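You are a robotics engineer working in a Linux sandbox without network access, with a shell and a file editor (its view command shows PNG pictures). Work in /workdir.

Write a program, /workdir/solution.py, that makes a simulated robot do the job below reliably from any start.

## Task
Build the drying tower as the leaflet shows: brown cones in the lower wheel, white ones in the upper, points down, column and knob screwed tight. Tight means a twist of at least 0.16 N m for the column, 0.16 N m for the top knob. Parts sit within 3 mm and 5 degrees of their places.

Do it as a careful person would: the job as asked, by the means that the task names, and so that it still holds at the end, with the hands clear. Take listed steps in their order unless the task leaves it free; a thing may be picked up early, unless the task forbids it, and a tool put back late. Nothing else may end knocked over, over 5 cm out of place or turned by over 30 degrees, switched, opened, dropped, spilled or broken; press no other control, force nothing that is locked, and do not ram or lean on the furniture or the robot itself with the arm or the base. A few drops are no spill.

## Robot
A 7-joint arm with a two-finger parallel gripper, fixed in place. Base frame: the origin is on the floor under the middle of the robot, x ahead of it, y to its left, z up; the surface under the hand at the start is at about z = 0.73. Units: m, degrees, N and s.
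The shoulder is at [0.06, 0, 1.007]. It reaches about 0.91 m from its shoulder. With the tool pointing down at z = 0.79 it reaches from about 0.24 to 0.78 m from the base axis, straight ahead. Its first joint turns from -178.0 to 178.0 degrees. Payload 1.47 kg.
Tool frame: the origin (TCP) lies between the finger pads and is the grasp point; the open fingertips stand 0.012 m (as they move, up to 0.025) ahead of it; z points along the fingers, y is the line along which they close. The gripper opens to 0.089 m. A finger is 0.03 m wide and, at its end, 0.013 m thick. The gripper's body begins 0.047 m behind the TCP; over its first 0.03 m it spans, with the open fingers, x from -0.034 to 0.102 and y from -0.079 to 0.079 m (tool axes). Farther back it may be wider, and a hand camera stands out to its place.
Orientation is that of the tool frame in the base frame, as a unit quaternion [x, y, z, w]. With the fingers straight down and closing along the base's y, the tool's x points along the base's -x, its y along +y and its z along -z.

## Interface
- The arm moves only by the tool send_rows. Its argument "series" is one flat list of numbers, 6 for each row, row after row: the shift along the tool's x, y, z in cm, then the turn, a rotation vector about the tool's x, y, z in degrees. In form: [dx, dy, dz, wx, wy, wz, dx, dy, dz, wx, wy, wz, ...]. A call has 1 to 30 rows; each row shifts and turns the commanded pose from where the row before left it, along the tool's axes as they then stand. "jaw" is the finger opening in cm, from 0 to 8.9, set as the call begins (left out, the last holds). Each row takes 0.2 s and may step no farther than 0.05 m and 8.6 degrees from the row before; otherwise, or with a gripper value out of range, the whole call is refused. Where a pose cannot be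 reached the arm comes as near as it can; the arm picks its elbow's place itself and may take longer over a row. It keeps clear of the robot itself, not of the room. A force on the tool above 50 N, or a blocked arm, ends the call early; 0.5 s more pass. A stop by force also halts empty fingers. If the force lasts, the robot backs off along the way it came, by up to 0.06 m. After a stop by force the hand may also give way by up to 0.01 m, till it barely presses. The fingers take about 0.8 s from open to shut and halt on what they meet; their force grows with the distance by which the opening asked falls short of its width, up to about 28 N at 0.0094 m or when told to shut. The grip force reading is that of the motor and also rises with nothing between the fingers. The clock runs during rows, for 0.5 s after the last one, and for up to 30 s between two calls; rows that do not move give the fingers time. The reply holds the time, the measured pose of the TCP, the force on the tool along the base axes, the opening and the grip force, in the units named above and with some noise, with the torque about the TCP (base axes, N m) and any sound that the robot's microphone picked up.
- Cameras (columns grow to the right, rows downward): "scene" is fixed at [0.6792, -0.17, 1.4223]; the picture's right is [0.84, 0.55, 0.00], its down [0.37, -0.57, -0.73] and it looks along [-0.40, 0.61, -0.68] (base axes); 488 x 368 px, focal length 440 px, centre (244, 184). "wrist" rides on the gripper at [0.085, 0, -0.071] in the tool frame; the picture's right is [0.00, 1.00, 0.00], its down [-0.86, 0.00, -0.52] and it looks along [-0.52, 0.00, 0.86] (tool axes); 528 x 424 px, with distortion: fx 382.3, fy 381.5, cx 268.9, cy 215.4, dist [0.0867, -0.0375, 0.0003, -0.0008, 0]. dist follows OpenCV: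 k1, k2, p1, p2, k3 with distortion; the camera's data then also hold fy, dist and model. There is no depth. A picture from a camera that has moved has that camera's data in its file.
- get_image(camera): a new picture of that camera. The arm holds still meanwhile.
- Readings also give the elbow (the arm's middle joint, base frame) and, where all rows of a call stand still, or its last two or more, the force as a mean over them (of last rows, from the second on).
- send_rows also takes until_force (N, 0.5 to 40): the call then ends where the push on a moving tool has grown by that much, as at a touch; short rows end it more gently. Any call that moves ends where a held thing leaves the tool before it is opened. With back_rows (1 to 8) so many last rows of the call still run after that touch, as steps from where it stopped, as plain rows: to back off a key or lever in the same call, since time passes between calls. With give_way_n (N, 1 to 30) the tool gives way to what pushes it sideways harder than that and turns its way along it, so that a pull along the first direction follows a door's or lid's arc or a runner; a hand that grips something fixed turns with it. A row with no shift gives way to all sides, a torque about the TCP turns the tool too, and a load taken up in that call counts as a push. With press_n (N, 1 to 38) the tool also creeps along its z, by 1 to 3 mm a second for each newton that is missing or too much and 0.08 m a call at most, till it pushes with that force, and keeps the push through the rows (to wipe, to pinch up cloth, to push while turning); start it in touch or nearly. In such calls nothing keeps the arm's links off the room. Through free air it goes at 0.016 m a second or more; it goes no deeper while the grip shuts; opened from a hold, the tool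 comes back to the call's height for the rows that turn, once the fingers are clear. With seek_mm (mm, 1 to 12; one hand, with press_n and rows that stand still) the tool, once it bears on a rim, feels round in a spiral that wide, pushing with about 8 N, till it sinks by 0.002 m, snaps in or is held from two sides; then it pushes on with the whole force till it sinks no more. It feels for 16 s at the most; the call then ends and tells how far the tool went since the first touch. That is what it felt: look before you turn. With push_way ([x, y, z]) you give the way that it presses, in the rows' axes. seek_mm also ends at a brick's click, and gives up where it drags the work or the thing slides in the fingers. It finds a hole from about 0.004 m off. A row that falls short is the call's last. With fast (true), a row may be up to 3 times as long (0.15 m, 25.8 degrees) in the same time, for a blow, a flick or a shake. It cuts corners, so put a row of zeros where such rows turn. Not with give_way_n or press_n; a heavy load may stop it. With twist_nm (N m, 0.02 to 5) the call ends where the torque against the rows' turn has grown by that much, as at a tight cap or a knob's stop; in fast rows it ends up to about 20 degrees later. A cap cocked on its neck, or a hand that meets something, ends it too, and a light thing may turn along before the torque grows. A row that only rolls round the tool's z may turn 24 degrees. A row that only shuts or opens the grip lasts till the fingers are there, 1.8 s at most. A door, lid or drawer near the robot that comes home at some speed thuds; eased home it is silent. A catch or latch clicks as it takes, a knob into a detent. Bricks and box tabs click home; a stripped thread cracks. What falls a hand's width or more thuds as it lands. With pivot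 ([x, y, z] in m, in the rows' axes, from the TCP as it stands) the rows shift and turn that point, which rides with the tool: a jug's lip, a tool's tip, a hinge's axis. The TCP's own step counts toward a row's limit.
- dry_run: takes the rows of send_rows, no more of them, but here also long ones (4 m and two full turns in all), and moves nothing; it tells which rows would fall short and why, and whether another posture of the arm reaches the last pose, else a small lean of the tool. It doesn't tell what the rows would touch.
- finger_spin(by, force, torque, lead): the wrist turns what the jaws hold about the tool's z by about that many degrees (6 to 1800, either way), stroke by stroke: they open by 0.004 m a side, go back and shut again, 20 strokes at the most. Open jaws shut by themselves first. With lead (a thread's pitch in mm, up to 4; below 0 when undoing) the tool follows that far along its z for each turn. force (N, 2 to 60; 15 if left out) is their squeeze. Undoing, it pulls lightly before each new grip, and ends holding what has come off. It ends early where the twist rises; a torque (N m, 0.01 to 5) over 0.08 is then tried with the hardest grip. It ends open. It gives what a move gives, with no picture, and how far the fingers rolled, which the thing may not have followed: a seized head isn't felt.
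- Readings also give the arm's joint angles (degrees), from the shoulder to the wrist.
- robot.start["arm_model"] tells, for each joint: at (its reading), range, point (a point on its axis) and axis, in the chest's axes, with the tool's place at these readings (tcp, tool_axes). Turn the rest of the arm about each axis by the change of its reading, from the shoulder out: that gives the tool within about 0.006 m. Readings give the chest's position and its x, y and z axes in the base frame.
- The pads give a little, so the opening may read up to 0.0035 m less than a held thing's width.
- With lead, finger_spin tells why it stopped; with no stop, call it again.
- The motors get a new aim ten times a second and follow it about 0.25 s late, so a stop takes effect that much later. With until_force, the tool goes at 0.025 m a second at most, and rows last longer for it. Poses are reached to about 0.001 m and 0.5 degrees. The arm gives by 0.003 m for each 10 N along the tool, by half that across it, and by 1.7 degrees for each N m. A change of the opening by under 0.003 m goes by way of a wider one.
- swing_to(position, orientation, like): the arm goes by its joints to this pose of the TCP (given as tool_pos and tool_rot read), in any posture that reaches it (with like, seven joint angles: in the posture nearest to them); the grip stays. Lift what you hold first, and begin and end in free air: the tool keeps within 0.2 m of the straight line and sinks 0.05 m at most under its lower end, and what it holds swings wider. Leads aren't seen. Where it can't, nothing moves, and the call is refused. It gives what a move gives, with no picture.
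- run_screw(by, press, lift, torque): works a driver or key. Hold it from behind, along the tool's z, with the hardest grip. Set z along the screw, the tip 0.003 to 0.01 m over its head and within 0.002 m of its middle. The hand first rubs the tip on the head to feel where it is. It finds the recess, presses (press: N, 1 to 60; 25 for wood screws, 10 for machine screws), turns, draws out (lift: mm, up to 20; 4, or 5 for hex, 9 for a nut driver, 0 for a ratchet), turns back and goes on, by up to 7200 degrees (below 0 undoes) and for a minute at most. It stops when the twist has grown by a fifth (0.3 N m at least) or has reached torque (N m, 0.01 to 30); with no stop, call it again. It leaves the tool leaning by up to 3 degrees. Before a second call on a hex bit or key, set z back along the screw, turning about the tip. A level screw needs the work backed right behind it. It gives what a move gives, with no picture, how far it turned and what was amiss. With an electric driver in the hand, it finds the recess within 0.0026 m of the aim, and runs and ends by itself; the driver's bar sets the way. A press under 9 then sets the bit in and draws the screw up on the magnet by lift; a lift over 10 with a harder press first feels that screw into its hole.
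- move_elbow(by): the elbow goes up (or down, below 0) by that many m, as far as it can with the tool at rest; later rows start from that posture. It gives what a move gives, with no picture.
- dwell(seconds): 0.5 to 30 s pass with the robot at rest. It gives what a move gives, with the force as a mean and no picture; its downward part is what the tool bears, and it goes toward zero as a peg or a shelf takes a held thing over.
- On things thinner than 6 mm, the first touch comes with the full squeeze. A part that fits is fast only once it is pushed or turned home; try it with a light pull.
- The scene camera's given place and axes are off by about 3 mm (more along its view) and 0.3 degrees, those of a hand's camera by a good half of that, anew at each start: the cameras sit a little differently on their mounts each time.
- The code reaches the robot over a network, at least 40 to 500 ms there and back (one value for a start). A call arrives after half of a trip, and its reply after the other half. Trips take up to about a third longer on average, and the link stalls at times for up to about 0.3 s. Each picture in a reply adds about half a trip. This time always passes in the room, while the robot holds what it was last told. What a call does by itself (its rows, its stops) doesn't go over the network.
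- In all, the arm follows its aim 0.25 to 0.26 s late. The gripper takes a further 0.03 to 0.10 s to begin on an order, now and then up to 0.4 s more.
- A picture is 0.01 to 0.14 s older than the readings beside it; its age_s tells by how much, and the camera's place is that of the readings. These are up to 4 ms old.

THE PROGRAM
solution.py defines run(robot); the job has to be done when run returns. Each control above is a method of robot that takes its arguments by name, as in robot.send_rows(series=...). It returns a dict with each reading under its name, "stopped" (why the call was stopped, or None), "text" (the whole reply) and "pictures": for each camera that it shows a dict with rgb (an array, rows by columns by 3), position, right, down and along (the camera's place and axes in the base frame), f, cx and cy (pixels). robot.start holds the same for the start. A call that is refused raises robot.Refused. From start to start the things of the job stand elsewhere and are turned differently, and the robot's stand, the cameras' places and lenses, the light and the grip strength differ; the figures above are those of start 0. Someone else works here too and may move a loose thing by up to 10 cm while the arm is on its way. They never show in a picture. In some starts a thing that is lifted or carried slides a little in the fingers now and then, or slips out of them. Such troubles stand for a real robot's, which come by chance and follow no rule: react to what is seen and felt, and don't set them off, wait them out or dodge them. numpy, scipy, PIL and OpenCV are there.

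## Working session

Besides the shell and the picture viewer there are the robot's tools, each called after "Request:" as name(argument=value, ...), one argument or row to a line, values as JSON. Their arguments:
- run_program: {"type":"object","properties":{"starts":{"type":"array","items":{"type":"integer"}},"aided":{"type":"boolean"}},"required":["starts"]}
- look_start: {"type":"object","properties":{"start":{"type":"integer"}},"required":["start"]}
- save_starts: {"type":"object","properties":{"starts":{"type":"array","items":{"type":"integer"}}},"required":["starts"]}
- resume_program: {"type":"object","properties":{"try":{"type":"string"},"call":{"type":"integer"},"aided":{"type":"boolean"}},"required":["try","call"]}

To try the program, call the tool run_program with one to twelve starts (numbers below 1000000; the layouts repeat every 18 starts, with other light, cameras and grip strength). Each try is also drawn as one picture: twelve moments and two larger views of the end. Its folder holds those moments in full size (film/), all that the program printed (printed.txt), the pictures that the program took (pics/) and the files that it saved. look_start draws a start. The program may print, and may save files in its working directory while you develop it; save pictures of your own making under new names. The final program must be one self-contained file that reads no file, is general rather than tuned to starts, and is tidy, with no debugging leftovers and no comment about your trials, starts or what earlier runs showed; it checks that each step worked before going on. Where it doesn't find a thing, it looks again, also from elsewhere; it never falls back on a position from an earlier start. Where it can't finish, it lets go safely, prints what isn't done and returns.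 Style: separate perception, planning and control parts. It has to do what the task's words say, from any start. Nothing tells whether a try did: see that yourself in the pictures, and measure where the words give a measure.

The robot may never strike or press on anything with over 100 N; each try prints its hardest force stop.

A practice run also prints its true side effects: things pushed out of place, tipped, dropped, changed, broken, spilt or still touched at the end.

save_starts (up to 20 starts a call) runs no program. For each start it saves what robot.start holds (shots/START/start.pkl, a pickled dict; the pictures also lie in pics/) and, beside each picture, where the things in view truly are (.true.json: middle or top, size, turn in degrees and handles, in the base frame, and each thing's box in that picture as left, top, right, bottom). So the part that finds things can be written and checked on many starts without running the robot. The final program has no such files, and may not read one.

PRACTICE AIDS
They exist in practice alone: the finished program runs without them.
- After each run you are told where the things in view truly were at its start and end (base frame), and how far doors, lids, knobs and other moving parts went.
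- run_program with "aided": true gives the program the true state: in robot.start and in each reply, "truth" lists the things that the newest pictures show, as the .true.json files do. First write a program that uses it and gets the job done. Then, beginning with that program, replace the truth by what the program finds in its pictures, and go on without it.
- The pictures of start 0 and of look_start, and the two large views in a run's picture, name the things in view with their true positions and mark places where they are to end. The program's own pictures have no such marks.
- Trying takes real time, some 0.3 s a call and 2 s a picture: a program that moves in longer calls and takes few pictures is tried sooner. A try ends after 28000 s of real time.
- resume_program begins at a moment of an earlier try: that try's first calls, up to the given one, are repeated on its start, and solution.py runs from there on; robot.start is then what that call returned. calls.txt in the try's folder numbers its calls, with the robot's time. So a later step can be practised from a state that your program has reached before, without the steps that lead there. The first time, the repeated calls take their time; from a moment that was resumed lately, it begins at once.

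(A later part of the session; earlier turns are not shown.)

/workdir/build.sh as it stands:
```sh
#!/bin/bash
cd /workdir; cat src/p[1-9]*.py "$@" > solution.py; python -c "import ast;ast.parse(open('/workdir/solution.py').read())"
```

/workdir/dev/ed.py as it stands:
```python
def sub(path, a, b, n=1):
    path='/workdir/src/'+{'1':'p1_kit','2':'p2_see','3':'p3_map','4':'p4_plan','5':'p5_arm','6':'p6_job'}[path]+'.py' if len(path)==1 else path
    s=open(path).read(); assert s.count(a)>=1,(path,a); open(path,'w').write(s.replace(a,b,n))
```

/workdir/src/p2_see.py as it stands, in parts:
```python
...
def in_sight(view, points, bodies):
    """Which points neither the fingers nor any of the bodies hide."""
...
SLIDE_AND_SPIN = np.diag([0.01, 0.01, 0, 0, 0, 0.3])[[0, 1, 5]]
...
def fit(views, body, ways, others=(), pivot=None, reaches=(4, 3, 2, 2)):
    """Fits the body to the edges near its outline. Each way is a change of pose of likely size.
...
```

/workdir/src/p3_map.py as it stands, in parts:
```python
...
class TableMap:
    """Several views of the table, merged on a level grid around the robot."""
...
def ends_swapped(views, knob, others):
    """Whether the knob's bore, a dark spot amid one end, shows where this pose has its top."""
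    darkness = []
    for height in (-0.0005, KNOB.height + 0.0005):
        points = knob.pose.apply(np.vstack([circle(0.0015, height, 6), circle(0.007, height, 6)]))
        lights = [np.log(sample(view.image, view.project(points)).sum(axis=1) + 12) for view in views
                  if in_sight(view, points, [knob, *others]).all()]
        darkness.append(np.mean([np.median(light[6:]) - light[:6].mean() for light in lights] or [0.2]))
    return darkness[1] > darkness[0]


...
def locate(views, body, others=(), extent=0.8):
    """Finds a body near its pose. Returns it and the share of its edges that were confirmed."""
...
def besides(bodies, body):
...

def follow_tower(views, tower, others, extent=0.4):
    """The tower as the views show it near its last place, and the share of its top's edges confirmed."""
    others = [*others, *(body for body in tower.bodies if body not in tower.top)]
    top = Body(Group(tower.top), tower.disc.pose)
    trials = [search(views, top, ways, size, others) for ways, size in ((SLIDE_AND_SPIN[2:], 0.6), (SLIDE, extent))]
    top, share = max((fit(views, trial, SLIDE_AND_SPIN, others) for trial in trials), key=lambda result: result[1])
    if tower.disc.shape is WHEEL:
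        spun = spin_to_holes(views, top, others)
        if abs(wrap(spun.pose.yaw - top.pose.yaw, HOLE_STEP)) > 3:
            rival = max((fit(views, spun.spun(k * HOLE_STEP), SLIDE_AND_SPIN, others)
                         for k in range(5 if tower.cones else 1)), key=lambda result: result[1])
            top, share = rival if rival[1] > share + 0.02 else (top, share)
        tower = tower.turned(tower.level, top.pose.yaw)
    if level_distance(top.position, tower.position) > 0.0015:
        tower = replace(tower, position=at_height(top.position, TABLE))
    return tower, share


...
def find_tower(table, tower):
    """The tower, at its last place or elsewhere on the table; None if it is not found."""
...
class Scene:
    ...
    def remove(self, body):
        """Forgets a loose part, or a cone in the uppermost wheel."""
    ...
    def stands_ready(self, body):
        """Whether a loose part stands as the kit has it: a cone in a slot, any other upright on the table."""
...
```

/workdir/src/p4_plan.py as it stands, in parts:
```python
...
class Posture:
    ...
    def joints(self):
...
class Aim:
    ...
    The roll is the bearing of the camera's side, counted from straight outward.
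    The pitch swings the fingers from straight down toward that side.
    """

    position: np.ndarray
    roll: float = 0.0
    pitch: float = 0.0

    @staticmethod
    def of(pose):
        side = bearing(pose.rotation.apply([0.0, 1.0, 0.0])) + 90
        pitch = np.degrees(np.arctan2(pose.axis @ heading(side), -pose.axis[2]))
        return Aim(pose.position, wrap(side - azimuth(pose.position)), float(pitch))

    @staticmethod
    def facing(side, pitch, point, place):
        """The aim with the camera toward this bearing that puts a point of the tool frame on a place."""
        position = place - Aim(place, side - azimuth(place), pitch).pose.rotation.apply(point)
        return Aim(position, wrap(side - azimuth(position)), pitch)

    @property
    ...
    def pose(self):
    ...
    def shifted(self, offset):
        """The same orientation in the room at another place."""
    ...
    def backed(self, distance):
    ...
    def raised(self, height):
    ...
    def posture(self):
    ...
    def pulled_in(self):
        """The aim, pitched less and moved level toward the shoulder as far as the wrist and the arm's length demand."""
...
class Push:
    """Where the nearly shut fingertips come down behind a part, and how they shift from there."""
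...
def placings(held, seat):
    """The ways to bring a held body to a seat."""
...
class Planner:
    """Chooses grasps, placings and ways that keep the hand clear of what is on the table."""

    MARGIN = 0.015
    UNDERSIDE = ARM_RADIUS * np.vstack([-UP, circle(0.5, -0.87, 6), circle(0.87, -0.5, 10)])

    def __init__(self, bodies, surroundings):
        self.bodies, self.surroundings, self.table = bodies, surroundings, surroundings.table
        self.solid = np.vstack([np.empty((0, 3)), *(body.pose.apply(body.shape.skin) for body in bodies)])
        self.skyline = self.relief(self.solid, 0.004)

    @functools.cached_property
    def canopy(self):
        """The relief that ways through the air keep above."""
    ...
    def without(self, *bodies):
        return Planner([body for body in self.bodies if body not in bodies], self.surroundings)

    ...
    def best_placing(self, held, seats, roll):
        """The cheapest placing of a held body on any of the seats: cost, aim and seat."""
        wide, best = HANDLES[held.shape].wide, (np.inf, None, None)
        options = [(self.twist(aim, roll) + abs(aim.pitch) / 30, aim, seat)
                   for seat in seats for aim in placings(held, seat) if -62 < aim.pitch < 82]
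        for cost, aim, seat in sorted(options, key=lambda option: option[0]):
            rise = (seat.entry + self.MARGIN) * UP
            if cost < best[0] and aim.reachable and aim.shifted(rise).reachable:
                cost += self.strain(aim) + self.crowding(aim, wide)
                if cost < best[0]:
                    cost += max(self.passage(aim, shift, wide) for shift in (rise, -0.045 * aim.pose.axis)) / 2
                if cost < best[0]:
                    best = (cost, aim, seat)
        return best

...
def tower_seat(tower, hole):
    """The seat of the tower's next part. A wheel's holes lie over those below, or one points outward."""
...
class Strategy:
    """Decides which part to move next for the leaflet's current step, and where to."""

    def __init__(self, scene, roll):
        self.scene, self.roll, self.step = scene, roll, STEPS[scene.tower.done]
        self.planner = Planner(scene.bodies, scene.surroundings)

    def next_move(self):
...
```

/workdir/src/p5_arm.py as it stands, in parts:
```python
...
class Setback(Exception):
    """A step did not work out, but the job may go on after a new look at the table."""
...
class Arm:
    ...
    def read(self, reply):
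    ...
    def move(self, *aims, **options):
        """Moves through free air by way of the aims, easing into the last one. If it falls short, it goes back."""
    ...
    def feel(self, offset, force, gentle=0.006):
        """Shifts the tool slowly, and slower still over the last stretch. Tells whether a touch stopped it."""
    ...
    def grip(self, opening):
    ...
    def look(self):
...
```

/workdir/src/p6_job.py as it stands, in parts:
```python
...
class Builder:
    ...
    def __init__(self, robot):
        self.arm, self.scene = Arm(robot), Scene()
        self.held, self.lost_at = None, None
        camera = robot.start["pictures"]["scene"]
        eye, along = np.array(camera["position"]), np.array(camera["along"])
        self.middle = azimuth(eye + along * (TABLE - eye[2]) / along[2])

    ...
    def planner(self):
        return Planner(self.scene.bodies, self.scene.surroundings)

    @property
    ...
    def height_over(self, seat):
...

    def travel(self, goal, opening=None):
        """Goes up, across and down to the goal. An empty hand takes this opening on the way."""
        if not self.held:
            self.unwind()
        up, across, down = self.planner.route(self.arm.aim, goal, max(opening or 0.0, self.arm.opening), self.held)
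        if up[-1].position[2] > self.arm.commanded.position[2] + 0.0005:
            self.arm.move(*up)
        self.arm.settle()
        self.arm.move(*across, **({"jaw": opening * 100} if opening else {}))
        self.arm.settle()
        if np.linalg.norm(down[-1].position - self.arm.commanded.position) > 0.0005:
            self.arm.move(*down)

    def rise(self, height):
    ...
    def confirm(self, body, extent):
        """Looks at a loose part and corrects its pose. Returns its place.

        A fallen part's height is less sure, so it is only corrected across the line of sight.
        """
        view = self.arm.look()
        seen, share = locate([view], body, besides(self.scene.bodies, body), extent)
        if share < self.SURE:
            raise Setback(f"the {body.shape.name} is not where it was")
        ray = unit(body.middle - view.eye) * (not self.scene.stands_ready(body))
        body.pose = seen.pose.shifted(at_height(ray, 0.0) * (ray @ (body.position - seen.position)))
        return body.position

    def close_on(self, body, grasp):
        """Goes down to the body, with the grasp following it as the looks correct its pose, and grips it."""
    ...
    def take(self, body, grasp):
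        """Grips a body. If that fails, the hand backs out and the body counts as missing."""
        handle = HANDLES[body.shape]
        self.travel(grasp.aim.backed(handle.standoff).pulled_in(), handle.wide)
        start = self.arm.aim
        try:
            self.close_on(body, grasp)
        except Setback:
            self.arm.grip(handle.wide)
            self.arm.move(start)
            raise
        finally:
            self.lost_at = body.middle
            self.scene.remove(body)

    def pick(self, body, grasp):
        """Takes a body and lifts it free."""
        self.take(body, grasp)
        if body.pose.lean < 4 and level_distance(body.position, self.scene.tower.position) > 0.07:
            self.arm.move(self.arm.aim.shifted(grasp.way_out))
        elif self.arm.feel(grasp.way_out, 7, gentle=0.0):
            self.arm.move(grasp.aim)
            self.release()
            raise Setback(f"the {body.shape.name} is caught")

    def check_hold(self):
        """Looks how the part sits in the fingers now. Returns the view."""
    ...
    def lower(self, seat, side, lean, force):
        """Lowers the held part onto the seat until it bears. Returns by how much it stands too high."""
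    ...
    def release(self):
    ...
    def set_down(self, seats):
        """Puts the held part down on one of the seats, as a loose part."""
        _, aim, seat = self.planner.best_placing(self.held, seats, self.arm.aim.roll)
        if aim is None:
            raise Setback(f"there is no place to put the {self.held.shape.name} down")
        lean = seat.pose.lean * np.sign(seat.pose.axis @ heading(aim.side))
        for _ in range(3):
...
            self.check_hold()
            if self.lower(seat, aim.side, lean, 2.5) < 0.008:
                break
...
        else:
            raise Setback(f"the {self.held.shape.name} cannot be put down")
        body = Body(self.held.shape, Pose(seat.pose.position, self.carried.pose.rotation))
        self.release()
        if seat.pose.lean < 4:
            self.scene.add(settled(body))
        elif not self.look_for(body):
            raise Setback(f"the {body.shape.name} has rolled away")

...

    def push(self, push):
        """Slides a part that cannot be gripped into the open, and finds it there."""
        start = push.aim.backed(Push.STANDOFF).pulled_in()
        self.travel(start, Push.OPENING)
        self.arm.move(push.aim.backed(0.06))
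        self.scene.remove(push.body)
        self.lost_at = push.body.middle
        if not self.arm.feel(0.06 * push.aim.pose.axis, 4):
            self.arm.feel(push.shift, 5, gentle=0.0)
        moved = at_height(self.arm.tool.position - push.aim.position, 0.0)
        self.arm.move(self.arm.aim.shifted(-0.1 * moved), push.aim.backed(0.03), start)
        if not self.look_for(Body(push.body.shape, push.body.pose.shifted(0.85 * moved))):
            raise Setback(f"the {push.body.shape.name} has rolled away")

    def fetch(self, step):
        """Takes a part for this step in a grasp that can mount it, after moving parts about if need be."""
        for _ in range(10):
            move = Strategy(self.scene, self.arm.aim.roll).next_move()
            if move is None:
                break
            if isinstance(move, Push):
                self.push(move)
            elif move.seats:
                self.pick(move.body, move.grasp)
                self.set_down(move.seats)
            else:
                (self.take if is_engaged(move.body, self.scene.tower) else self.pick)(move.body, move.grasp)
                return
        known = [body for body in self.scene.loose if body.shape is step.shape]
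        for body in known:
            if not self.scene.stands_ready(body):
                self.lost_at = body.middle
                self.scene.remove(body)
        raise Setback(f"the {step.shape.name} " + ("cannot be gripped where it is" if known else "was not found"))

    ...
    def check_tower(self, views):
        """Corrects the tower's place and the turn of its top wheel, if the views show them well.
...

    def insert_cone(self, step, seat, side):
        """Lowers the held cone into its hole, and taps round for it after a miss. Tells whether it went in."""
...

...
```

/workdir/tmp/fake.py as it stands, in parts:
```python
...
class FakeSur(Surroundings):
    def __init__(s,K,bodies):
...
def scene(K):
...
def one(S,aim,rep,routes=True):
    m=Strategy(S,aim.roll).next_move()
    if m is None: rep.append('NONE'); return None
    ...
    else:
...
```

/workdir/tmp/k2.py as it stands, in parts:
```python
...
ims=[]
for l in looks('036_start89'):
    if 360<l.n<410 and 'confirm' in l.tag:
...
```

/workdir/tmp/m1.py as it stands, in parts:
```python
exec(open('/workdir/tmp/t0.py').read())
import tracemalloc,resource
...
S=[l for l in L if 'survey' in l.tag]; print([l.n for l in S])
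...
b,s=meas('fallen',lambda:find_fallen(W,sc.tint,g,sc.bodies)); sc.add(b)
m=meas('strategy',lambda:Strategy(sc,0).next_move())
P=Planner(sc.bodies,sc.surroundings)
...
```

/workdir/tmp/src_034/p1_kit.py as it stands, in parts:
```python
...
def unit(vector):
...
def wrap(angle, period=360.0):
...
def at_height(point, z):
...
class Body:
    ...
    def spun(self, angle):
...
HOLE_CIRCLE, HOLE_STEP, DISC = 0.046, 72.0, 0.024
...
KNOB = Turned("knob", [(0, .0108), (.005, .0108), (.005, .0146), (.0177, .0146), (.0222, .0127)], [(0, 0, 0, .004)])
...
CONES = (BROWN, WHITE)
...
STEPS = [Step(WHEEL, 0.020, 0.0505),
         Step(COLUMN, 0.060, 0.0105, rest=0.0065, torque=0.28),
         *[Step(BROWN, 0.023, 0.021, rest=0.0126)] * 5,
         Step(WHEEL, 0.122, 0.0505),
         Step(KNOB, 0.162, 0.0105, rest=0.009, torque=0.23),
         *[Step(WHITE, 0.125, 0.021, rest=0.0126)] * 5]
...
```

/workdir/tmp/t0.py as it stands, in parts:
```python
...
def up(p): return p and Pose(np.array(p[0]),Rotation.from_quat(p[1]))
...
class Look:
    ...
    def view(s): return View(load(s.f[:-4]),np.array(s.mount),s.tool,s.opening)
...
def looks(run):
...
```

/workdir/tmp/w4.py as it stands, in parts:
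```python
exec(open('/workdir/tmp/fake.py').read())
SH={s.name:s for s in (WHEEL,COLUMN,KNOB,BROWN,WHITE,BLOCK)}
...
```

View /workdir/tmp/m.png

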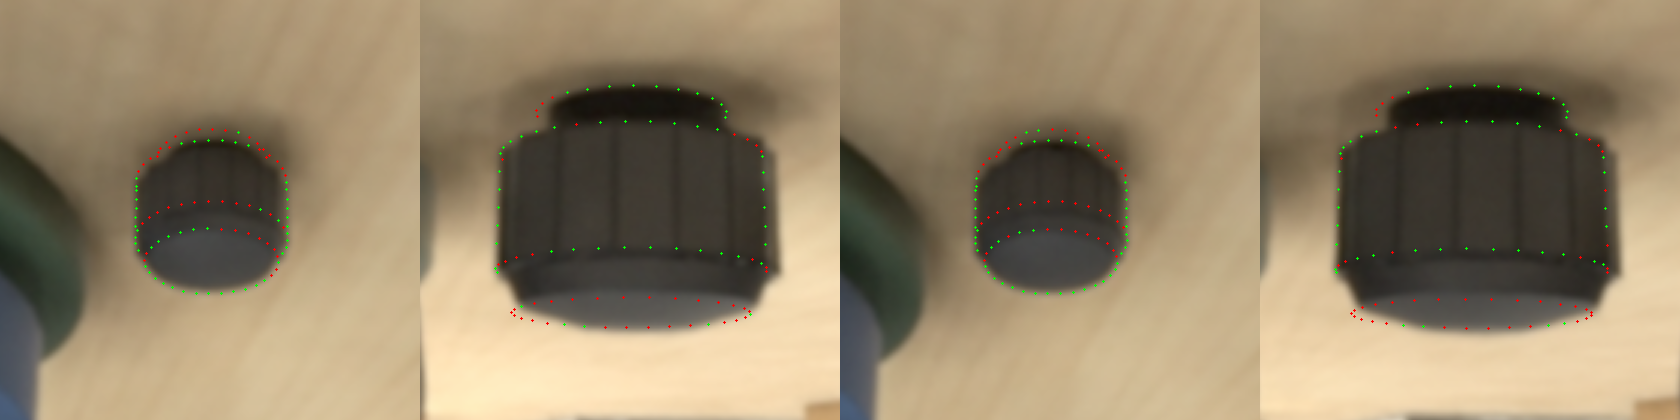

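```bash
cd /workdir; cat > tmp/e.py <<'EOF'
exec(open('/workdir/dev/ed.py').read())
sub('3','''                  if in_sight(view, points, [knob, *others]).all()]
''','''                  if in_sight(view, points, [knob, *others]).all()
                  and abs(unit(view.eye - points[0]) @ knob.pose.axis) > 0.3]
''')
sub('3','''            rival = max((fit(views, spun.spun(k * HOLE_STEP), SLIDE_AND_SPIN, others)
                         for k in range(5 if tower.cones else 1)), key=lambda result: result[1])
            top, share = rival if rival[1] > share + 0.02 else (top, share)
''','''            rivals = [(top, share), *(fit(views, spun.spun(k * HOLE_STEP), SLIDE_AND_SPIN, others) for k in range(5))]
            doubts = [np.sqrt(abs(wrap(rival.pose.yaw - top.pose.yaw))) / 80 for rival, _ in rivals]
            top, share = rivals[np.argmax(np.array([share for _, share in rivals]) - doubts)]
''')
sub('6','''        A fallen part's height is less sure, so it is only corrected across the line of sight.
''','''        Seen at a flat angle, it is only corrected across the line of sight.
''')
sub('6','''        ray = unit(body.middle - view.eye) * (not self.scene.stands_ready(body))
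        body.pose = seen.pose.shifted(at_height(ray, 0.0) * (ray @ (body.position - seen.position)))
''','''        ray = unit(body.middle - view.eye)
        unsure = at_height(ray, 0.0) * (ray @ (seen.position - body.position)) * (ray[2] > -0.68)
        body.pose = seen.pose.shifted(-unsure)
''')
sub('4','''    """Chooses grasps, placings and ways that keep the hand clear of what is on the table."""
''','''    """Chooses grasps, placings and ways that keep the hand clear of what is on the table.

    Aims like those that have failed before cost more, so that a new try goes another way.
    """
''')
sub('4','''    def __init__(self, bodies, surroundings):
        self.bodies, self.surroundings, self.table = bodies, surroundings, surroundings.table
''','''    def __init__(self, bodies, surroundings, failed=()):
        self.bodies, self.surroundings, self.table, self.failed = bodies, surroundings, surroundings.table, failed
''')
sub('4','''if body not in bodies], self.surroundings)''','''if body not in bodies], self.surroundings, self.failed)''')
sub('4','''    @staticmethod
    def strain(aim):
        """The cost of a wrist that is nearly straight, where the arm follows its aim badly."""
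        return max(35 - aim.posture.joints[5], 0) / 8 * (abs(aim.pitch) > 20)
''','''    def risk(self, aim):
        """The cost of an aim that has failed before, or of a nearly straight wrist, which follows its aim badly."""
        failures = sum(np.linalg.norm(other.position - aim.position) < 0.02
                       and np.hypot(wrap(other.side - aim.side), other.pitch - aim.pitch) < 25 for other in self.failed)
        return failures ** 2 + max(35 - aim.posture.joints[5], 0) / 8 * (abs(aim.pitch) > 20)
''')
sub('4','self.strain(','self.risk(',9)
sub('4','''    def __init__(self, scene, roll):
        self.scene, self.roll, self.step = scene, roll, STEPS[scene.tower.done]
        self.planner = Planner(scene.bodies, scene.surroundings)
''','''    def __init__(self, scene, planner, roll):
        self.scene, self.planner, self.roll, self.step = scene, planner, roll, STEPS[scene.tower.done]
''')
sub('6','Strategy(self.scene, self.arm.aim.roll)','Strategy(self.scene, self.planner, self.arm.aim.roll)')
sub('6','''        return Planner(self.scene.bodies, self.scene.surroundings)
''','''        return Planner(self.scene.bodies, self.scene.surroundings, self.failed)
''')
sub('6','''        self.held, self.lost_at = None, None
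''','''        self.held, self.lost_at, self.failed = None, None, []
''')
sub('6','''    def travel(self, goal, opening=None):''','''    @contextlib.contextmanager
    def trying(self, aim):
        """Takes note of the aim if what is done with it fails."""
        try:
            yield
        except Setback:
            self.failed.append(aim)
            raise

    def travel(self, goal, opening=None):''')
sub('6','''        self.travel(grasp.aim.backed(handle.standoff).pulled_in(), handle.wide)
        start = self.arm.aim
        try:
            self.close_on(body, grasp)
        except Setback:
            self.arm.grip(handle.wide)
            self.arm.move(start)
            raise
        finally:
            self.lost_at = body.middle
            self.scene.remove(body)
''','''        with self.trying(grasp.aim):
            self.travel(grasp.aim.backed(handle.standoff).pulled_in(), handle.wide)
            start = self.arm.aim
            try:
                self.close_on(body, grasp)
            except Setback:
                self.arm.grip(handle.wide)
                self.arm.move(start)
                raise
            finally:
                self.lost_at = body.middle
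                self.scene.remove(body)
''')
sub('6','''            self.release()
            raise Setback(f"the {body.shape.name} is caught")''','''            self.release()
            self.failed.append(grasp.aim)
            raise Setback(f"the {body.shape.name} is caught")''')
sub('6','''        for _ in range(3):
            self.travel(aim.raised(seat.entry + self.HOVER))
            self.check_hold()
            if self.lower(seat, aim.side, lean, 2.5) < 0.008:
                break
            self.arm.move(aim.raised(seat.entry + self.HOVER))
        else:
            raise Setback(f"the {self.held.shape.name} cannot be put down")
''','''        with self.trying(aim):
            for _ in range(3):
                self.travel(aim.raised(seat.entry + self.HOVER))
                self.check_hold()
                if self.lower(seat, aim.side, lean, 2.5) < 0.008:
                    break
                self.arm.move(aim.raised(seat.entry + self.HOVER))
            else:
                raise Setback(f"the {self.held.shape.name} cannot be put down")
''')
sub('6','''        for _ in range(3):
            self.travel(aim.raised(step.entry + self.HOVER))
            if not self.check_tower([self.check_hold()]):
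                raise Setback("the tower is not where it was")
            seat = tower_seat(self.scene.tower, hole)
            aim = min(placings(self.held, seat), key=lambda other: abs(wrap(other.side - aim.side)))
            if (self.insert_cone if step.shape in CONES else self.put_on_stud)(step, seat, aim.side):
                return hole
            self.arm.move(self.arm.aim.raised(step.entry + self.HOVER - self.height_over(seat)))
        raise Setback(f"the {step.shape.name} does not go into its place")
''','''        with self.trying(aim):
            for _ in range(3):
                self.travel(aim.raised(step.entry + self.HOVER))
                self.confirm_tower()
                seat = tower_seat(self.scene.tower, hole)
                aim = min(placings(self.held, seat), key=lambda other: abs(wrap(other.side - aim.side)))
                if (self.insert_cone if step.shape in CONES else self.put_on_stud)(step, seat, aim.side):
                    return hole
                self.arm.move(self.arm.aim.raised(step.entry + self.HOVER - self.height_over(seat)))
            raise Setback(f"the {step.shape.name} does not go into its place")
''')
sub('6','''    def insert_cone(self''','''    def confirm_tower(self):
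        """Looks at the held part and the tower under it. A tower that has gone is sought from higher up."""
        if not self.check_tower([self.check_hold()]):
            self.rise(1.1)
            table = TableMap([self.arm.look()], self.scene.tint)
            self.scene.tower = find_tower(table, self.scene.tower) or self.scene.tower
            raise Setback("the tower is not where it was")

    def insert_cone(self''')
sub('6','''    def push(self, push):
        """Slides a part that cannot be gripped into the open, and finds it there."""
        start = push.aim.backed(Push.STANDOFF).pulled_in()
''','''    def push(self, push):
        """Slides a part that cannot be gripped into the open, and finds it there. No push is tried twice."""
        self.failed.append(push.aim)
        start = push.aim.backed(Push.STANDOFF).pulled_in()
''')
sub('6',' No push is tried twice.','')
sub('6','''        self.failed.append(push.aim)
        start = push.aim.backed(Push.STANDOFF).pulled_in()
''','''        start = push.aim.backed(Push.STANDOFF).pulled_in()
''')
sub('6','''        if not self.arm.feel(0.06 * push.aim.pose.axis, 4):
            self.arm.feel(push.shift, 5, gentle=0.0)
''','''        if self.arm.feel(0.06 * push.aim.pose.axis, 4) or self.arm.feel(push.shift, 5, gentle=0.0):
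            self.failed.append(push.aim)
''')
sub('tmp/fake.py','Strategy(S,aim.roll)','Strategy(S,Planner(S.bodies,S.surroundings),aim.roll)')
sub('tmp/m1.py','Strategy(sc,0)','Strategy(sc,Planner(sc.bodies,sc.surroundings),0)')
EOF
python tmp/e.py; awk 'length>120' src/*.py; cat > tmp/k3.py <<'EOF'
exec(open('/workdir/tmp/t0.py').read())
for l in looks('036_start89'):
    if 360<l.n<410 and 'confirm' in l.tag:
        k=[b for b in l.loose if b.shape is KNOB][0]; print(l.n,locate([l.view],k,besides(l.bodies,k),.8)[1])
for l in looks('036_start92'):
    if 375<l.n<390 and l.tag[-1]=='mount':
        t,s=follow_tower([l.view],l.tower,l.loose); print(l.n,s,np.subtract(t.yaws,l.tower.yaws))
for run,n in (('036_start87',456),('036_start86',310),('036_start92',44),('036_start91',346),('036_start93',152)):
    l=[l for l in looks(run) if l.n==n][0]; t=find_tower(TableMap([l.view],l.tint),l.tower); print(run,t and (t.position-l.tower.position)*1e3)
EOF
python tmp/k3.py; grep -E "tower share" runs/036_start86/dev.log | grep -v "moved .0. 0. 0" | cut -c1-130; grep -B1 -A2 "seek\|it sank\|felt" runs/036_start86/dev.log | cut -c1-250 | head
```

```text
367 0.5230366587638855
370 0.5005707144737244
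404 0.515627920627594
407 0.47575074434280396
385 0.5802665948867798 [ 0.  -0.6]
036_start87 [-7.  89.3  0. ]
036_start86 [-49.1 -30.3   0. ]
036_start92 [55.   7.3  0. ]
036_start91 [-34.7  69.3   0. ]
036_start93 [-38.6 -61.8   0. ]
  tower share 0.22 moved [ 3.4 -4.3  0. ] [ 0.  -0.4] err [52.1 25.8  0. ] lean 0.0/0 yaw 24.6
```

```bash
cd /workdir; ./build.sh dev/debug.py; python -c "import ast;ast.parse(open('solution.py').read())"
```

```text
(no output)
```

Request:
run_program(
  starts=[112,113,114,115,116,117,118,119,120,121,122,123],
  aided=true,
)

```text
start 112: the program ran to its end; ended at 1132 s after 369 calls; force stops 0; side effects: none; picture: runs/037_start112/film.png
truly, at the start (base frame, m): tower foot middle [0.441, 0.466, 0.765], turned 100.0 degrees; cone wheel middle [0.161, 0.589, 0.75], turned 156.0 degrees; cone wheel middle [0.349, 0.652, 0.75], turned 64.0 degrees; brown cone middle [0.53, 0.294, 0.78], turned -23.0 degrees; brown cone middle [0.565, 0.279, 0.78], turned -23.0 degrees; brown cone middle [0.6, 0.265, 0.78], turned -23.0 degrees; brown cone middle [0.635, 0.25, 0.78], turned -23.0 degrees; brown cone middle [0.67, 0.235, 0.78], turned -23.0 degrees; white cone middle [0.547, 0.336, 0.78], turned -23.0 degrees; white cone middle [0.582, 0.321, 0.78], turned -23.0 degrees; white cone middle [0.617, 0.306, 0.78], turned -23.0 degrees; white cone middle [0.652, 0.292, 0.78], turned -23.0 degrees; white cone middle [0.687, 0.277, 0.78], turned -23.0 degrees; column middle [0.147, 0.732, 0.786], turned -46.0 degrees; top knob middle [0.271, 0.533, 0.741], turned 119.0 degrees; carrying block middle [0.608, 0.286, 0.745], turned -23.0 degrees
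truly, at the end (base frame, m): tower foot middle [0.439, 0.466, 0.765], turned 101.0 degrees; cone wheel middle [0.439, 0.465, 0.872], turned 124.0 degrees; cone wheel middle [0.439, 0.466, 0.77], turned 52.0 degrees; white cone middle [0.483, 0.449, 0.897], turned 10.0 degrees; white cone middle [0.438, 0.42, 0.897], turned -2.0 degrees; white cone middle [0.413, 0.504, 0.897], turned 34.0 degrees; white cone middle [0.395, 0.453, 0.897], turned 28.0 degrees; white cone middle [0.468, 0.502, 0.897], turned 48.0 degrees; top knob middle [0.439, 0.466, 0.904], turned 106.0 degrees; carrying block middle [0.608, 0.285, 0.745], turned -23.0 degrees; leaflet middle [0.574, 0.773, 0.863], turned -58.0 degrees
RESULT built

start 113: the program ran to its end; ended at 1050 s after 373 calls; force stops 0; side effects: none; picture: runs/037_start113/film.png
truly, at the start (base frame, m): tower foot middle [0.284, 0.549, 0.765], turned -69.0 degrees; cone wheel middle [0.063, 0.5, 0.75], turned 110.0 degrees; cone wheel middle [0.117, 0.7, 0.75], turned 29.0 degrees; brown cone middle [0.335, 0.327, 0.78], turned -16.0 degrees; brown cone middle [0.372, 0.316, 0.78], turned -16.0 degrees; brown cone middle [0.408, 0.306, 0.78], turned -16.0 degrees; brown cone middle [0.445, 0.295, 0.78], turned -16.0 degrees; brown cone middle [0.481, 0.284, 0.78], turned -16.0 degrees; white cone middle [0.348, 0.37, 0.78], turned -16.0 degrees; white cone middle [0.385, 0.36, 0.78], turned -16.0 degrees; white cone middle [0.421, 0.349, 0.78], turned -16.0 degrees; white cone middle [0.457, 0.338, 0.78], turned -16.0 degrees; white cone middle [0.494, 0.328, 0.78], turned -16.0 degrees; column middle [-0.118, 0.651, 0.786], turned -61.0 degrees; top knob middle [-0.047, 0.728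, 0.741], turned 102.0 degrees; carrying block middle [0.415, 0.327, 0.745], turned -16.0 degrees
truly, at the end (base frame, m): tower foot middle [0.284, 0.549, 0.765], turned -69.0 degrees; cone wheel middle [0.285, 0.549, 0.872], turned 68.0 degrees; cone wheel middle [0.285, 0.549, 0.77], turned -4.0 degrees; brown cone middle [0.249, 0.579, 0.795], turned 69.0 degrees; brown cone middle [0.245, 0.524, 0.795], turned 25.0 degrees; white cone middle [0.303, 0.592, 0.897], turned 19.0 degrees; white cone middle [0.246, 0.526, 0.897], turned 6.0 degrees; white cone middle [0.331, 0.546, 0.897], turned 9.0 degrees; white cone middle [0.296, 0.504, 0.897], turned 14.0 degrees; white cone middle [0.249, 0.579, 0.897], turned 4.0 degrees; top knob middle [0.284, 0.549, 0.904], turned 78.0 degrees; leaflet middle [0.449, 0.735, 0.863], turned -53.0 degrees; carrying block middle [0.415, 0.327, 0.745], turned -16.0 degrees
RESULT built

start 114: the program ran to its end; ended at 984 s after 354 calls; force stops 0; side effects: none; picture: runs/037_start114/film.png
truly, at the start (base frame, m): tower foot middle [0.386, 0.357, 0.765], turned 91.0 degrees; cone wheel middle [0.169, 0.493, 0.75], turned 136.0 degrees; cone wheel middle [0.3, 0.781, 0.75], turned 171.0 degrees; brown cone middle [0.591, 0.346, 0.78], turned -74.0 degrees; brown cone middle [0.601, 0.31, 0.78], turned -74.0 degrees; brown cone middle [0.612, 0.273, 0.78], turned -74.0 degrees; brown cone middle [0.622, 0.237, 0.78], turned -74.0 degrees; brown cone middle [0.632, 0.2, 0.78], turned -74.0 degrees; white cone middle [0.634, 0.359, 0.78], turned -74.0 degrees; white cone middle [0.645, 0.322, 0.78], turned -74.0 degrees; white cone middle [0.655, 0.286, 0.78], turned -74.0 degrees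; white cone middle [0.665, 0.249, 0.78], turned -74.0 degrees; white cone middle [0.676, 0.213, 0.78], turned -74.0 degrees; column middle [0.089, 0.586, 0.786], turned -15.0 degrees; top knob middle [0.436, 0.521, 0.741], turned -65.0 degrees
truly, at the end (base frame, m): tower foot middle [0.386, 0.357, 0.765], turned 91.0 degrees; cone wheel middle [0.386, 0.357, 0.872], turned 123.0 degrees; cone wheel middle [0.386, 0.357, 0.77], turned -166.0 degrees; brown cone middle [0.429, 0.339, 0.795], turned -121.0 degrees; brown cone middle [0.383, 0.311, 0.795], turned 17.0 degrees; white cone middle [0.415, 0.393, 0.897], turned -133.0 degrees; white cone middle [0.342, 0.345, 0.897], turned -41.0 degrees; white cone middle [0.361, 0.396, 0.897], turned -36.0 degrees; white cone middle [0.384, 0.312, 0.897], turned -46.0 degrees; white cone middle [0.429, 0.341, 0.897], turned -51.0 degrees; top knob middle [0.386, 0.357, 0.904], turned -110.0 degrees; carrying block middle [0.633, 0.279, 0.745], turned -74.0 degrees; leaflet middle [0.67, 0.566, 0.863], turned -39.0 degrees
RESULT built

start 115: the program ran to its end; ended at 947 s after 356 calls; force stops 0; side effects: none; picture: runs/037_start115/film.png
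truly, at the start (base frame, m): tower foot middle [0.203, 0.311, 0.765], turned -74.0 degrees; cone wheel middle [0.079, 0.577, 0.75], turned -126.0 degrees; cone wheel middle [0.186, 0.679, 0.75], turned -133.0 degrees; brown cone middle [0.349, 0.417, 0.78], turned -22.0 degrees; brown cone middle [0.384, 0.403, 0.78], turned -22.0 degrees; brown cone middle [0.419, 0.389, 0.78], turned -22.0 degrees; brown cone middle [0.455, 0.375, 0.78], turned -22.0 degrees; brown cone middle [0.49, 0.361, 0.78], turned -22.0 degrees; white cone middle [0.365, 0.459, 0.78], turned -22.0 degrees; white cone middle [0.4, 0.445, 0.78], turned -22.0 degrees; white cone middle [0.436, 0.431, 0.78], turned -22.0 degrees; white cone middle [0.471, 0.417, 0.78], turned -22.0 degrees; white cone middle [0.506, 0.403, 0.78], turned -22.0 degrees; column middle [-0.086, 0.641, 0.786], turned -67.0 degrees; top knob middle [0.115, 0.43, 0.741], turned 38.0 degrees; carrying block middle [0.427, 0.41, 0.745], turned -22.0 degrees
truly, at the end (base frame, m): tower foot middle [0.203, 0.311, 0.765], turned -74.0 degrees; cone wheel middle [0.204, 0.311, 0.872], turned -154.0 degrees; cone wheel middle [0.203, 0.311, 0.77], turned -150.0 degrees; brown cone middle [0.212, 0.265, 0.795], turned 28.0 degrees; brown cone middle [0.164, 0.288, 0.795], turned 23.0 degrees; brown cone middle [0.169, 0.341, 0.795], turned 68.0 degrees; brown cone middle [0.222, 0.353, 0.795], turned 65.0 degrees; white cone middle [0.249, 0.302, 0.897], turned 15.0 degrees; white cone middle [0.21, 0.265, 0.897], turned -8.0 degrees; white cone middle [0.172, 0.344, 0.897], turned -23.0 degrees; white cone middle [0.161, 0.291, 0.897], turned -12.0 degrees; white cone middle [0.226, 0.351, 0.897], turned 57.0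 degrees; column middle [0.203, 0.311, 0.847], turned -105.0 degrees; top knob middle [0.203, 0.311, 0.904], turned 6.0 degrees; carrying block middle [0.427, 0.41, 0.745], turned -22.0 degrees
RESULT built

start 116: the program ran to its end; ended at 1129 s after 367 calls; force stops 0; side effects: none; picture: runs/037_start116/film.png
truly, at the start (base frame, m): tower foot middle [0.385, 0.415, 0.765], turned 49.0 degrees; cone wheel middle [0.145, 0.382, 0.75], turned -85.0 degrees; cone wheel middle [0.256, 0.64, 0.75], turned 178.0 degrees; brown cone middle [0.505, 0.316, 0.78], turned -43.0 degrees; brown cone middle [0.532, 0.29, 0.78], turned -43.0 degrees; brown cone middle [0.56, 0.264, 0.78], turned -43.0 degrees; brown cone middle [0.588, 0.238, 0.78], turned -43.0 degrees; brown cone middle [0.616, 0.213, 0.78], turned -43.0 degrees; white cone middle [0.535, 0.349, 0.78], turned -43.0 degrees; white cone middle [0.563, 0.323, 0.78], turned -43.0 degrees; white cone middle [0.591, 0.297, 0.78], turned -43.0 degrees; white cone middle [0.619, 0.271, 0.78], turned -43.0 degrees; white cone middle [0.647, 0.246, 0.78], turned -43.0 degrees; column middle [0.082, 0.507, 0.786], turned -13.0 degrees; top knob middle [0.057, 0.617, 0.741], turned -85.0 degrees; carrying block middle [0.576, 0.281, 0.745], turned -43.0 degrees
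truly, at the end (base frame, m): tower foot middle [0.385, 0.415, 0.765], turned 49.0 degrees; cone wheel middle [0.386, 0.415, 0.872], turned -97.0 degrees; cone wheel middle [0.386, 0.415, 0.77], turned -166.0 degrees; brown cone middle [0.361, 0.454, 0.795], turned 117.0 degrees; brown cone middle [0.382, 0.369, 0.795], turned -93.0 degrees; brown cone middle [0.341, 0.403, 0.795], turned 10.0 degrees; white cone middle [0.417, 0.449, 0.897], turned 103.0 degrees; white cone middle [0.381, 0.369, 0.897], turned 123.0 degrees; white cone middle [0.34, 0.406, 0.897], turned 103.0 degrees; white cone middle [0.428, 0.396, 0.897], turned 114.0 degrees; white cone middle [0.363, 0.455, 0.897], turned -5.0 degrees; column middle [0.385, 0.415, 0.847], turned -40.0 degrees; top knob middle [0.385, 0.415, 0.904], turned -120.0 degrees; leaflet middle [0.613, 0.5, 0.863], turned -46.0 degrees; carrying block middle [0.575, 0.281, 0.745], turned -43.0 degrees
RESULT built

start 117: the program ran to its end; ended at 927 s after 309 calls; force stops 0; side effects: none; picture: runs/037_start117/film.png
truly, at the start (base frame, m): tower foot middle [0.401, 0.189, 0.765], turned -89.0 degrees; cone wheel middle [0.324, 0.361, 0.75], turned -67.0 degrees; cone wheel middle [0.485, 0.421, 0.75], turned 179.0 degrees; brown cone middle [0.497, 0.007, 0.78], turned -98.0 degrees; brown cone middle [0.491, -0.03, 0.78], turned -98.0 degrees; brown cone middle [0.486, -0.068, 0.78], turned -98.0 degrees; brown cone middle [0.48, -0.105, 0.78], turned -98.0 degrees; brown cone middle [0.475, -0.143, 0.78], turned -98.0 degrees; white cone middle [0.541, 0.001, 0.78], turned -98.0 degrees; white cone middle [0.536, -0.037, 0.78], turned -98.0 degrees; white cone middle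 [0.53, -0.074, 0.78], turned -98.0 degrees; white cone middle [0.525, -0.112, 0.78], turned -98.0 degrees; white cone middle [0.519, -0.15, 0.78], turned -98.0 degrees; column middle [0.345, 0.54, 0.786], turned -128.0 degrees; top knob middle [0.497, 0.082, 0.741], turned 119.0 degrees; carrying block middle [0.508, -0.071, 0.745], turned -98.0 degrees
truly, at the end (base frame, m): tower foot middle [0.402, 0.189, 0.765], turned -89.0 degrees; cone wheel middle [0.401, 0.19, 0.872], turned -115.0 degrees; cone wheel middle [0.402, 0.19, 0.77], turned 167.0 degrees; brown cone middle [0.378, 0.151, 0.795], turned -54.0 degrees; brown cone middle [0.356, 0.2, 0.795], turned 34.0 degrees; brown cone middle [0.432, 0.155, 0.795], turned -118.0 degrees; white cone middle [0.383, 0.148, 0.897], turned -80.0 degrees; white cone middle [0.435, 0.159, 0.897], turned -66.0 degrees; white cone middle [0.356, 0.196, 0.897], turned -96.0 degrees; white cone middle [0.393, 0.235, 0.897], turned -57.0 degrees; white cone middle [0.441, 0.212, 0.897], turned -51.0 degrees; column middle [0.402, 0.189, 0.847], turned -161.0 degrees; top knob middle [0.402, 0.189, 0.904], turned 176.0 degrees; leaflet middle [0.745, 0.164, 0.863], turned -75.0 degrees; carrying block middle [0.508, -0.071, 0.745], turned -98.0 degrees
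RESULT built

start 118: the program ran to its end; ended at 947 s after 306 calls; force stops 0; side effects: none; picture: runs/037_start118/film.png
truly, at the start (base frame, m): tower foot middle [0.568, 0.272, 0.765], turned 14.0 degrees; cone wheel middle [0.356, 0.276, 0.75], turned -43.0 degrees; cone wheel middle [0.592, 0.455, 0.75], turned -82.0 degrees; brown cone middle [0.473, -0.071, 0.78], turned -94.0 degrees; brown cone middle [0.471, -0.109, 0.78], turned -94.0 degrees; brown cone middle [0.468, -0.147, 0.78], turned -94.0 degrees; brown cone middle [0.466, -0.184, 0.78], turned -94.0 degrees; brown cone middle [0.463, -0.222, 0.78], turned -94.0 degrees; white cone middle [0.518, -0.074, 0.78], turned -94.0 degrees; white cone middle [0.515, -0.111, 0.78], turned -94.0 degrees; white cone middle [0.513, -0.149, 0.78], turned -94.0 degrees; white cone middle [0.511, -0.187, 0.78], turned -94.0 degrees; white cone middle [0.508, -0.225, 0.78], turned -94.0 degrees; column middle [0.356, 0.525, 0.786], turned -73.0 degrees; top knob middle [0.522, 0.007, 0.741], turned -62.0 degrees; carrying block middle [0.491, -0.148, 0.745], turned -94.0 degrees
truly, at the end (base frame, m): tower foot middle [0.568, 0.271, 0.765], turned 14.0 degrees; cone wheel middle [0.568, 0.271, 0.872], turned -44.0 degrees; cone wheel middle [0.568, 0.271, 0.77], turned -116.0 degrees; brown cone middle [0.6, 0.239, 0.795], turned 10.0 degrees; brown cone middle [0.56, 0.317, 0.795], turned -17.0 degrees; brown cone middle [0.548, 0.229, 0.795], turned -10.0 degrees; brown cone middle [0.522, 0.277, 0.795], turned -80.0 degrees; brown cone middle [0.608, 0.293, 0.795], turned -37.0 degrees; white cone middle [0.548, 0.23, 0.897], turned -70.0 degrees; white cone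 middle [0.609, 0.293, 0.897], turned -32.0 degrees; white cone middle [0.523, 0.278, 0.897], turned -46.0 degrees; white cone middle [0.601, 0.239, 0.897], turned -40.0 degrees; white cone middle [0.56, 0.316, 0.897], turned -38.0 degrees; column middle [0.568, 0.271, 0.847], turned -105.0 degrees; top knob middle [0.568, 0.271, 0.904], turned -86.0 degrees; leaflet middle [0.799, 0.105, 0.863], turned -97.0 degrees
RESULT built

start 119: the program ran to its end; ended at 1042 s after 428 calls; force stops 0; side effects: none; picture: runs/037_start119/film.png
truly, at the start (base frame, m): tower foot middle [0.344, 0.388, 0.765], turned -118.0 degrees; cone wheel middle [0.189, 0.552, 0.75], turned 135.0 degrees; cone wheel middle [0.21, 0.794, 0.75], turned -71.0 degrees; brown cone middle [0.538, 0.347, 0.78], turned -58.0 degrees; brown cone middle [0.558, 0.315, 0.78], turned -58.0 degrees; brown cone middle [0.578, 0.283, 0.78], turned -58.0 degrees; brown cone middle [0.598, 0.251, 0.78], turned -58.0 degrees; brown cone middle [0.618, 0.218, 0.78], turned -58.0 degrees; white cone middle [0.577, 0.371, 0.78], turned -58.0 degrees; white cone middle [0.597, 0.339, 0.78], turned -58.0 degrees; white cone middle [0.617, 0.307, 0.78], turned -58.0 degrees; white cone middle [0.637, 0.274, 0.78], turned -58.0 degrees; white cone middle [0.657, 0.242, 0.78], turned -58.0 degrees; column middle [0.246, 0.624, 0.786], turned -58.0 degrees; top knob middle [0.402, 0.626, 0.741], turned 44.0 degrees; carrying block middle [0.597, 0.295, 0.745], turned -58.0 degrees
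truly, at the end (base frame, m): tower foot middle [0.343, 0.386, 0.765], turned -118.0 degrees; cone wheel middle [0.344, 0.386, 0.872], turned 134.0 degrees; cone wheel middle [0.344, 0.385, 0.77], turned -154.0 degrees; brown cone middle [0.302, 0.365, 0.795], turned -81.0 degrees; brown cone middle [0.312, 0.418, 0.795], turned -2.0 degrees; white cone middle [0.302, 0.366, 0.897], turned -62.0 degrees; white cone middle [0.389, 0.378, 0.897], turned -41.0 degrees; white cone middle [0.312, 0.419, 0.897], turned -23.0 degrees; white cone middle [0.35, 0.341, 0.897], turned -84.0 degrees; white cone middle [0.365, 0.426, 0.897], turned -26.0 degrees; top knob middle [0.343, 0.386, 0.904], turned 14.0 degrees; carrying block middle [0.597, 0.295, 0.745], turned -58.0 degrees
RESULT built

start 120: the program ran to its end; ended at 1004 s after 399 calls; force stops 0; side effects: none; picture: runs/037_start120/film.png
truly, at the start (base frame, m): tower foot middle [0.275, 0.481, 0.765], turned 148.0 degrees; cone wheel middle [0.064, 0.537, 0.75], turned 134.0 degrees; cone wheel middle [0.197, 0.671, 0.75], turned -64.0 degrees; brown cone middle [0.415, 0.34, 0.78], turned -74.0 degrees; brown cone middle [0.425, 0.304, 0.78], turned -74.0 degrees; brown cone middle [0.436, 0.267, 0.78], turned -74.0 degrees; brown cone middle [0.446, 0.231, 0.78], turned -74.0 degrees; brown cone middle [0.457, 0.194, 0.78], turned -74.0 degrees; white cone middle [0.458, 0.353, 0.78], turned -74.0 degrees; white cone middle [0.469, 0.316, 0.78], turned -74.0 degrees; white cone middle [0.479, 0.279, 0.78], turned -74.0 degrees; white cone middle [0.489, 0.243, 0.78], turned -74.0 degrees; white cone middle [0.5, 0.206, 0.78], turned -74.0 degrees; column middle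 [-0.039, 0.59, 0.786], turned -37.0 degrees; top knob middle [0.187, 0.3, 0.741], turned -9.0 degrees; carrying block middle [0.457, 0.273, 0.745], turned -74.0 degrees
truly, at the end (base frame, m): tower foot middle [0.275, 0.481, 0.765], turned 148.0 degrees; cone wheel middle [0.275, 0.481, 0.872], turned 140.0 degrees; cone wheel middle [0.275, 0.481, 0.77], turned -8.0 degrees; brown cone middle [0.283, 0.436, 0.795], turned -74.0 degrees; brown cone middle [0.234, 0.46, 0.795], turned -80.0 degrees; brown cone middle [0.321, 0.476, 0.795], turned -114.0 degrees; white cone middle [0.292, 0.523, 0.897], turned -47.0 degrees; white cone middle [0.286, 0.437, 0.897], turned -46.0 degrees; white cone middle [0.24, 0.511, 0.897], turned -54.0 degrees; white cone middle [0.321, 0.478, 0.897], turned -21.0 degrees; white cone middle [0.235, 0.456, 0.897], turned -55.0 degrees; column middle [0.275, 0.481, 0.847], turned -85.0 degrees; top knob middle [0.275, 0.481, 0.904], turned -3.0 degrees; carrying block middle [0.457, 0.273, 0.745], turned -74.0 degrees; leaflet middle [0.609, 0.561, 0.863], turned -33.0 degrees
RESULT built

start 121: the program ran to its end; ended at 1009 s after 355 calls; force stops 0; side effects: none; picture: runs/037_start121/film.png
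truly, at the start (base frame, m): tower foot middle [0.369, 0.369, 0.765], turned 39.0 degrees; cone wheel middle [0.158, 0.413, 0.75], turned -21.0 degrees; cone wheel middle [0.237, 0.598, 0.75], turned -43.0 degrees; brown cone middle [0.404, 0.185, 0.78], turned -27.0 degrees; brown cone middle [0.438, 0.168, 0.78], turned -27.0 degrees; brown cone middle [0.472, 0.15, 0.78], turned -27.0 degrees; brown cone middle [0.505, 0.133, 0.78], turned -27.0 degrees; brown cone middle [0.539, 0.116, 0.78], turned -27.0 degrees; white cone middle [0.424, 0.225, 0.78], turned -27.0 degrees; white cone middle [0.458, 0.208, 0.78], turned -27.0 degrees; white cone middle [0.492, 0.191, 0.78], turned -27.0 degrees; white cone middle [0.526, 0.173, 0.78], turned -27.0 degrees; white cone middle [0.56, 0.156, 0.78], turned -27.0 degrees; column middle [0.022, 0.547, 0.786], turned -43.0 degrees; top knob middle [0.235, 0.316, 0.741], turned -171.0 degrees; carrying block middle [0.482, 0.171, 0.745], turned -27.0 degrees
truly, at the end (base frame, m): tower foot middle [0.369, 0.369, 0.765], turned 39.0 degrees; cone wheel middle [0.369, 0.369, 0.872], turned -19.0 degrees; cone wheel middle [0.369, 0.369, 0.77], turned -90.0 degrees; brown cone middle [0.342, 0.406, 0.795], turned 74.0 degrees; brown cone middle [0.325, 0.354, 0.795], turned 16.0 degrees; white cone middle [0.368, 0.322, 0.897], turned -2.0 degrees; white cone middle [0.413, 0.354, 0.897], turned -5.0 degrees; white cone middle [0.343, 0.407, 0.897], turned 29.0 degrees; white cone middle [0.326, 0.356, 0.897], turned 31.0 degrees; white cone middle [0.397, 0.405, 0.897], turned 51.0 degrees; top knob middle [0.369, 0.369, 0.904], turned -176.0 degrees; leaflet middle [0.65, 0.471, 0.863], turned -49.0 degrees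; carrying block middle [0.481, 0.17, 0.745], turned -27.0 degrees
RESULT built

start 122: the program ran to its end; ended at 1031 s after 409 calls; force stops 0; side effects: none; picture: runs/037_start122/film.png
truly, at the start (base frame, m): tower foot middle [0.342, 0.452, 0.765], turned -46.0 degrees; cone wheel middle [0.16, 0.562, 0.75], turned -135.0 degrees; cone wheel middle [0.376, 0.672, 0.75], turned 37.0 degrees; brown cone middle [0.479, 0.396, 0.78], turned -58.0 degrees; brown cone middle [0.499, 0.364, 0.78], turned -58.0 degrees; brown cone middle [0.519, 0.331, 0.78], turned -58.0 degrees; brown cone middle [0.539, 0.299, 0.78], turned -58.0 degrees; brown cone middle [0.559, 0.267, 0.78], turned -58.0 degrees; white cone middle [0.517, 0.42, 0.78], turned -58.0 degrees; white cone middle [0.537, 0.387, 0.78], turned -58.0 degrees; white cone middle [0.557, 0.355, 0.78], turned -58.0 degrees; white cone middle [0.577, 0.323, 0.78], turned -58.0 degrees; white cone middle [0.597, 0.291, 0.78], turned -58.0 degrees; top knob middle [0.259, 0.374, 0.741], turned -125.0 degrees; carrying block middle [0.538, 0.343, 0.745], turned -58.0 degrees
truly, at the end (base frame, m): tower foot middle [0.342, 0.452, 0.765], turned -47.0 degrees; cone wheel middle [0.342, 0.452, 0.872], turned -158.0 degrees; cone wheel middle [0.342, 0.452, 0.77], turned 59.0 degrees; brown cone middle [0.3, 0.434, 0.795], turned -37.0 degrees; brown cone middle [0.346, 0.406, 0.795], turned -23.0 degrees; brown cone middle [0.387, 0.441, 0.795], turned -3.0 degrees; white cone middle [0.366, 0.491, 0.897], turned -45.0 degrees; white cone middle [0.345, 0.406, 0.897], turned -38.0 degrees; white cone middle [0.386, 0.441, 0.897], turned -37.0 degrees; white cone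 middle [0.3, 0.434, 0.897], turned -10.0 degrees; white cone middle [0.311, 0.488, 0.897], turned -30.0 degrees; top knob middle [0.342, 0.452, 0.904], turned 119.0 degrees; carrying block middle [0.538, 0.343, 0.745], turned -58.0 degrees
RESULT built

start 123: the program ran to its end; ended at 1603 s after 549 calls; force stops 0; side effects: none; picture: runs/037_start123/film.png
truly, at the start (base frame, m): tower foot middle [0.297, 0.327, 0.765], turned -42.0 degrees; cone wheel middle [0.191, 0.466, 0.75], turned -89.0 degrees; cone wheel middle [0.3, 0.669, 0.75], turned 13.0 degrees; brown cone middle [0.41, 0.44, 0.78], turned -50.0 degrees; brown cone middle [0.434, 0.411, 0.78], turned -50.0 degrees; brown cone middle [0.459, 0.382, 0.78], turned -50.0 degrees; brown cone middle [0.483, 0.352, 0.78], turned -50.0 degrees; brown cone middle [0.508, 0.323, 0.78], turned -50.0 degrees; white cone middle [0.444, 0.469, 0.78], turned -50.0 degrees; white cone middle [0.469, 0.44, 0.78], turned -50.0 degrees; white cone middle [0.493, 0.411, 0.78], turned -50.0 degrees; white cone middle [0.518, 0.382, 0.78], turned -50.0 degrees; white cone middle [0.542, 0.352, 0.78], turned -50.0 degrees; column middle [0.11, 0.72, 0.786], turned -61.0 degrees; top knob middle [0.411, 0.574, 0.741], turned -59.0 degrees; carrying block middle [0.476, 0.396, 0.745], turned -50.0 degrees
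truly, at the end (base frame, m): tower foot middle [0.297, 0.327, 0.765], turned -42.0 degrees; cone wheel middle [0.297, 0.327, 0.872], turned -114.0 degrees; cone wheel middle [0.298, 0.326, 0.77], turned -40.0 degrees; brown cone middle [0.337, 0.351, 0.795], turned -68.0 degrees; brown cone middle [0.28, 0.283, 0.795], turned -47.0 degrees; brown cone middle [0.333, 0.297, 0.795], turned -152.0 degrees; brown cone middle [0.252, 0.33, 0.795], turned -70.0 degrees; white cone middle [0.332, 0.296, 0.897], turned -53.0 degrees; white cone middle [0.337, 0.351, 0.897], turned -59.0 degrees; white cone middle [0.252, 0.332, 0.897], turned -28.0 degrees; white cone middle [0.288, 0.372, 0.897], turned -42.0 degrees; white cone middle [0.279, 0.284, 0.897], turned -20.0 degrees; column middle [0.297, 0.327, 0.847], turned 151.0 degrees; top knob middle [0.297, 0.327, 0.904], turned -101.0 degrees; carrying block middle [0.476, 0.396, 0.745], turned -50.0 degrees
RESULT built
```

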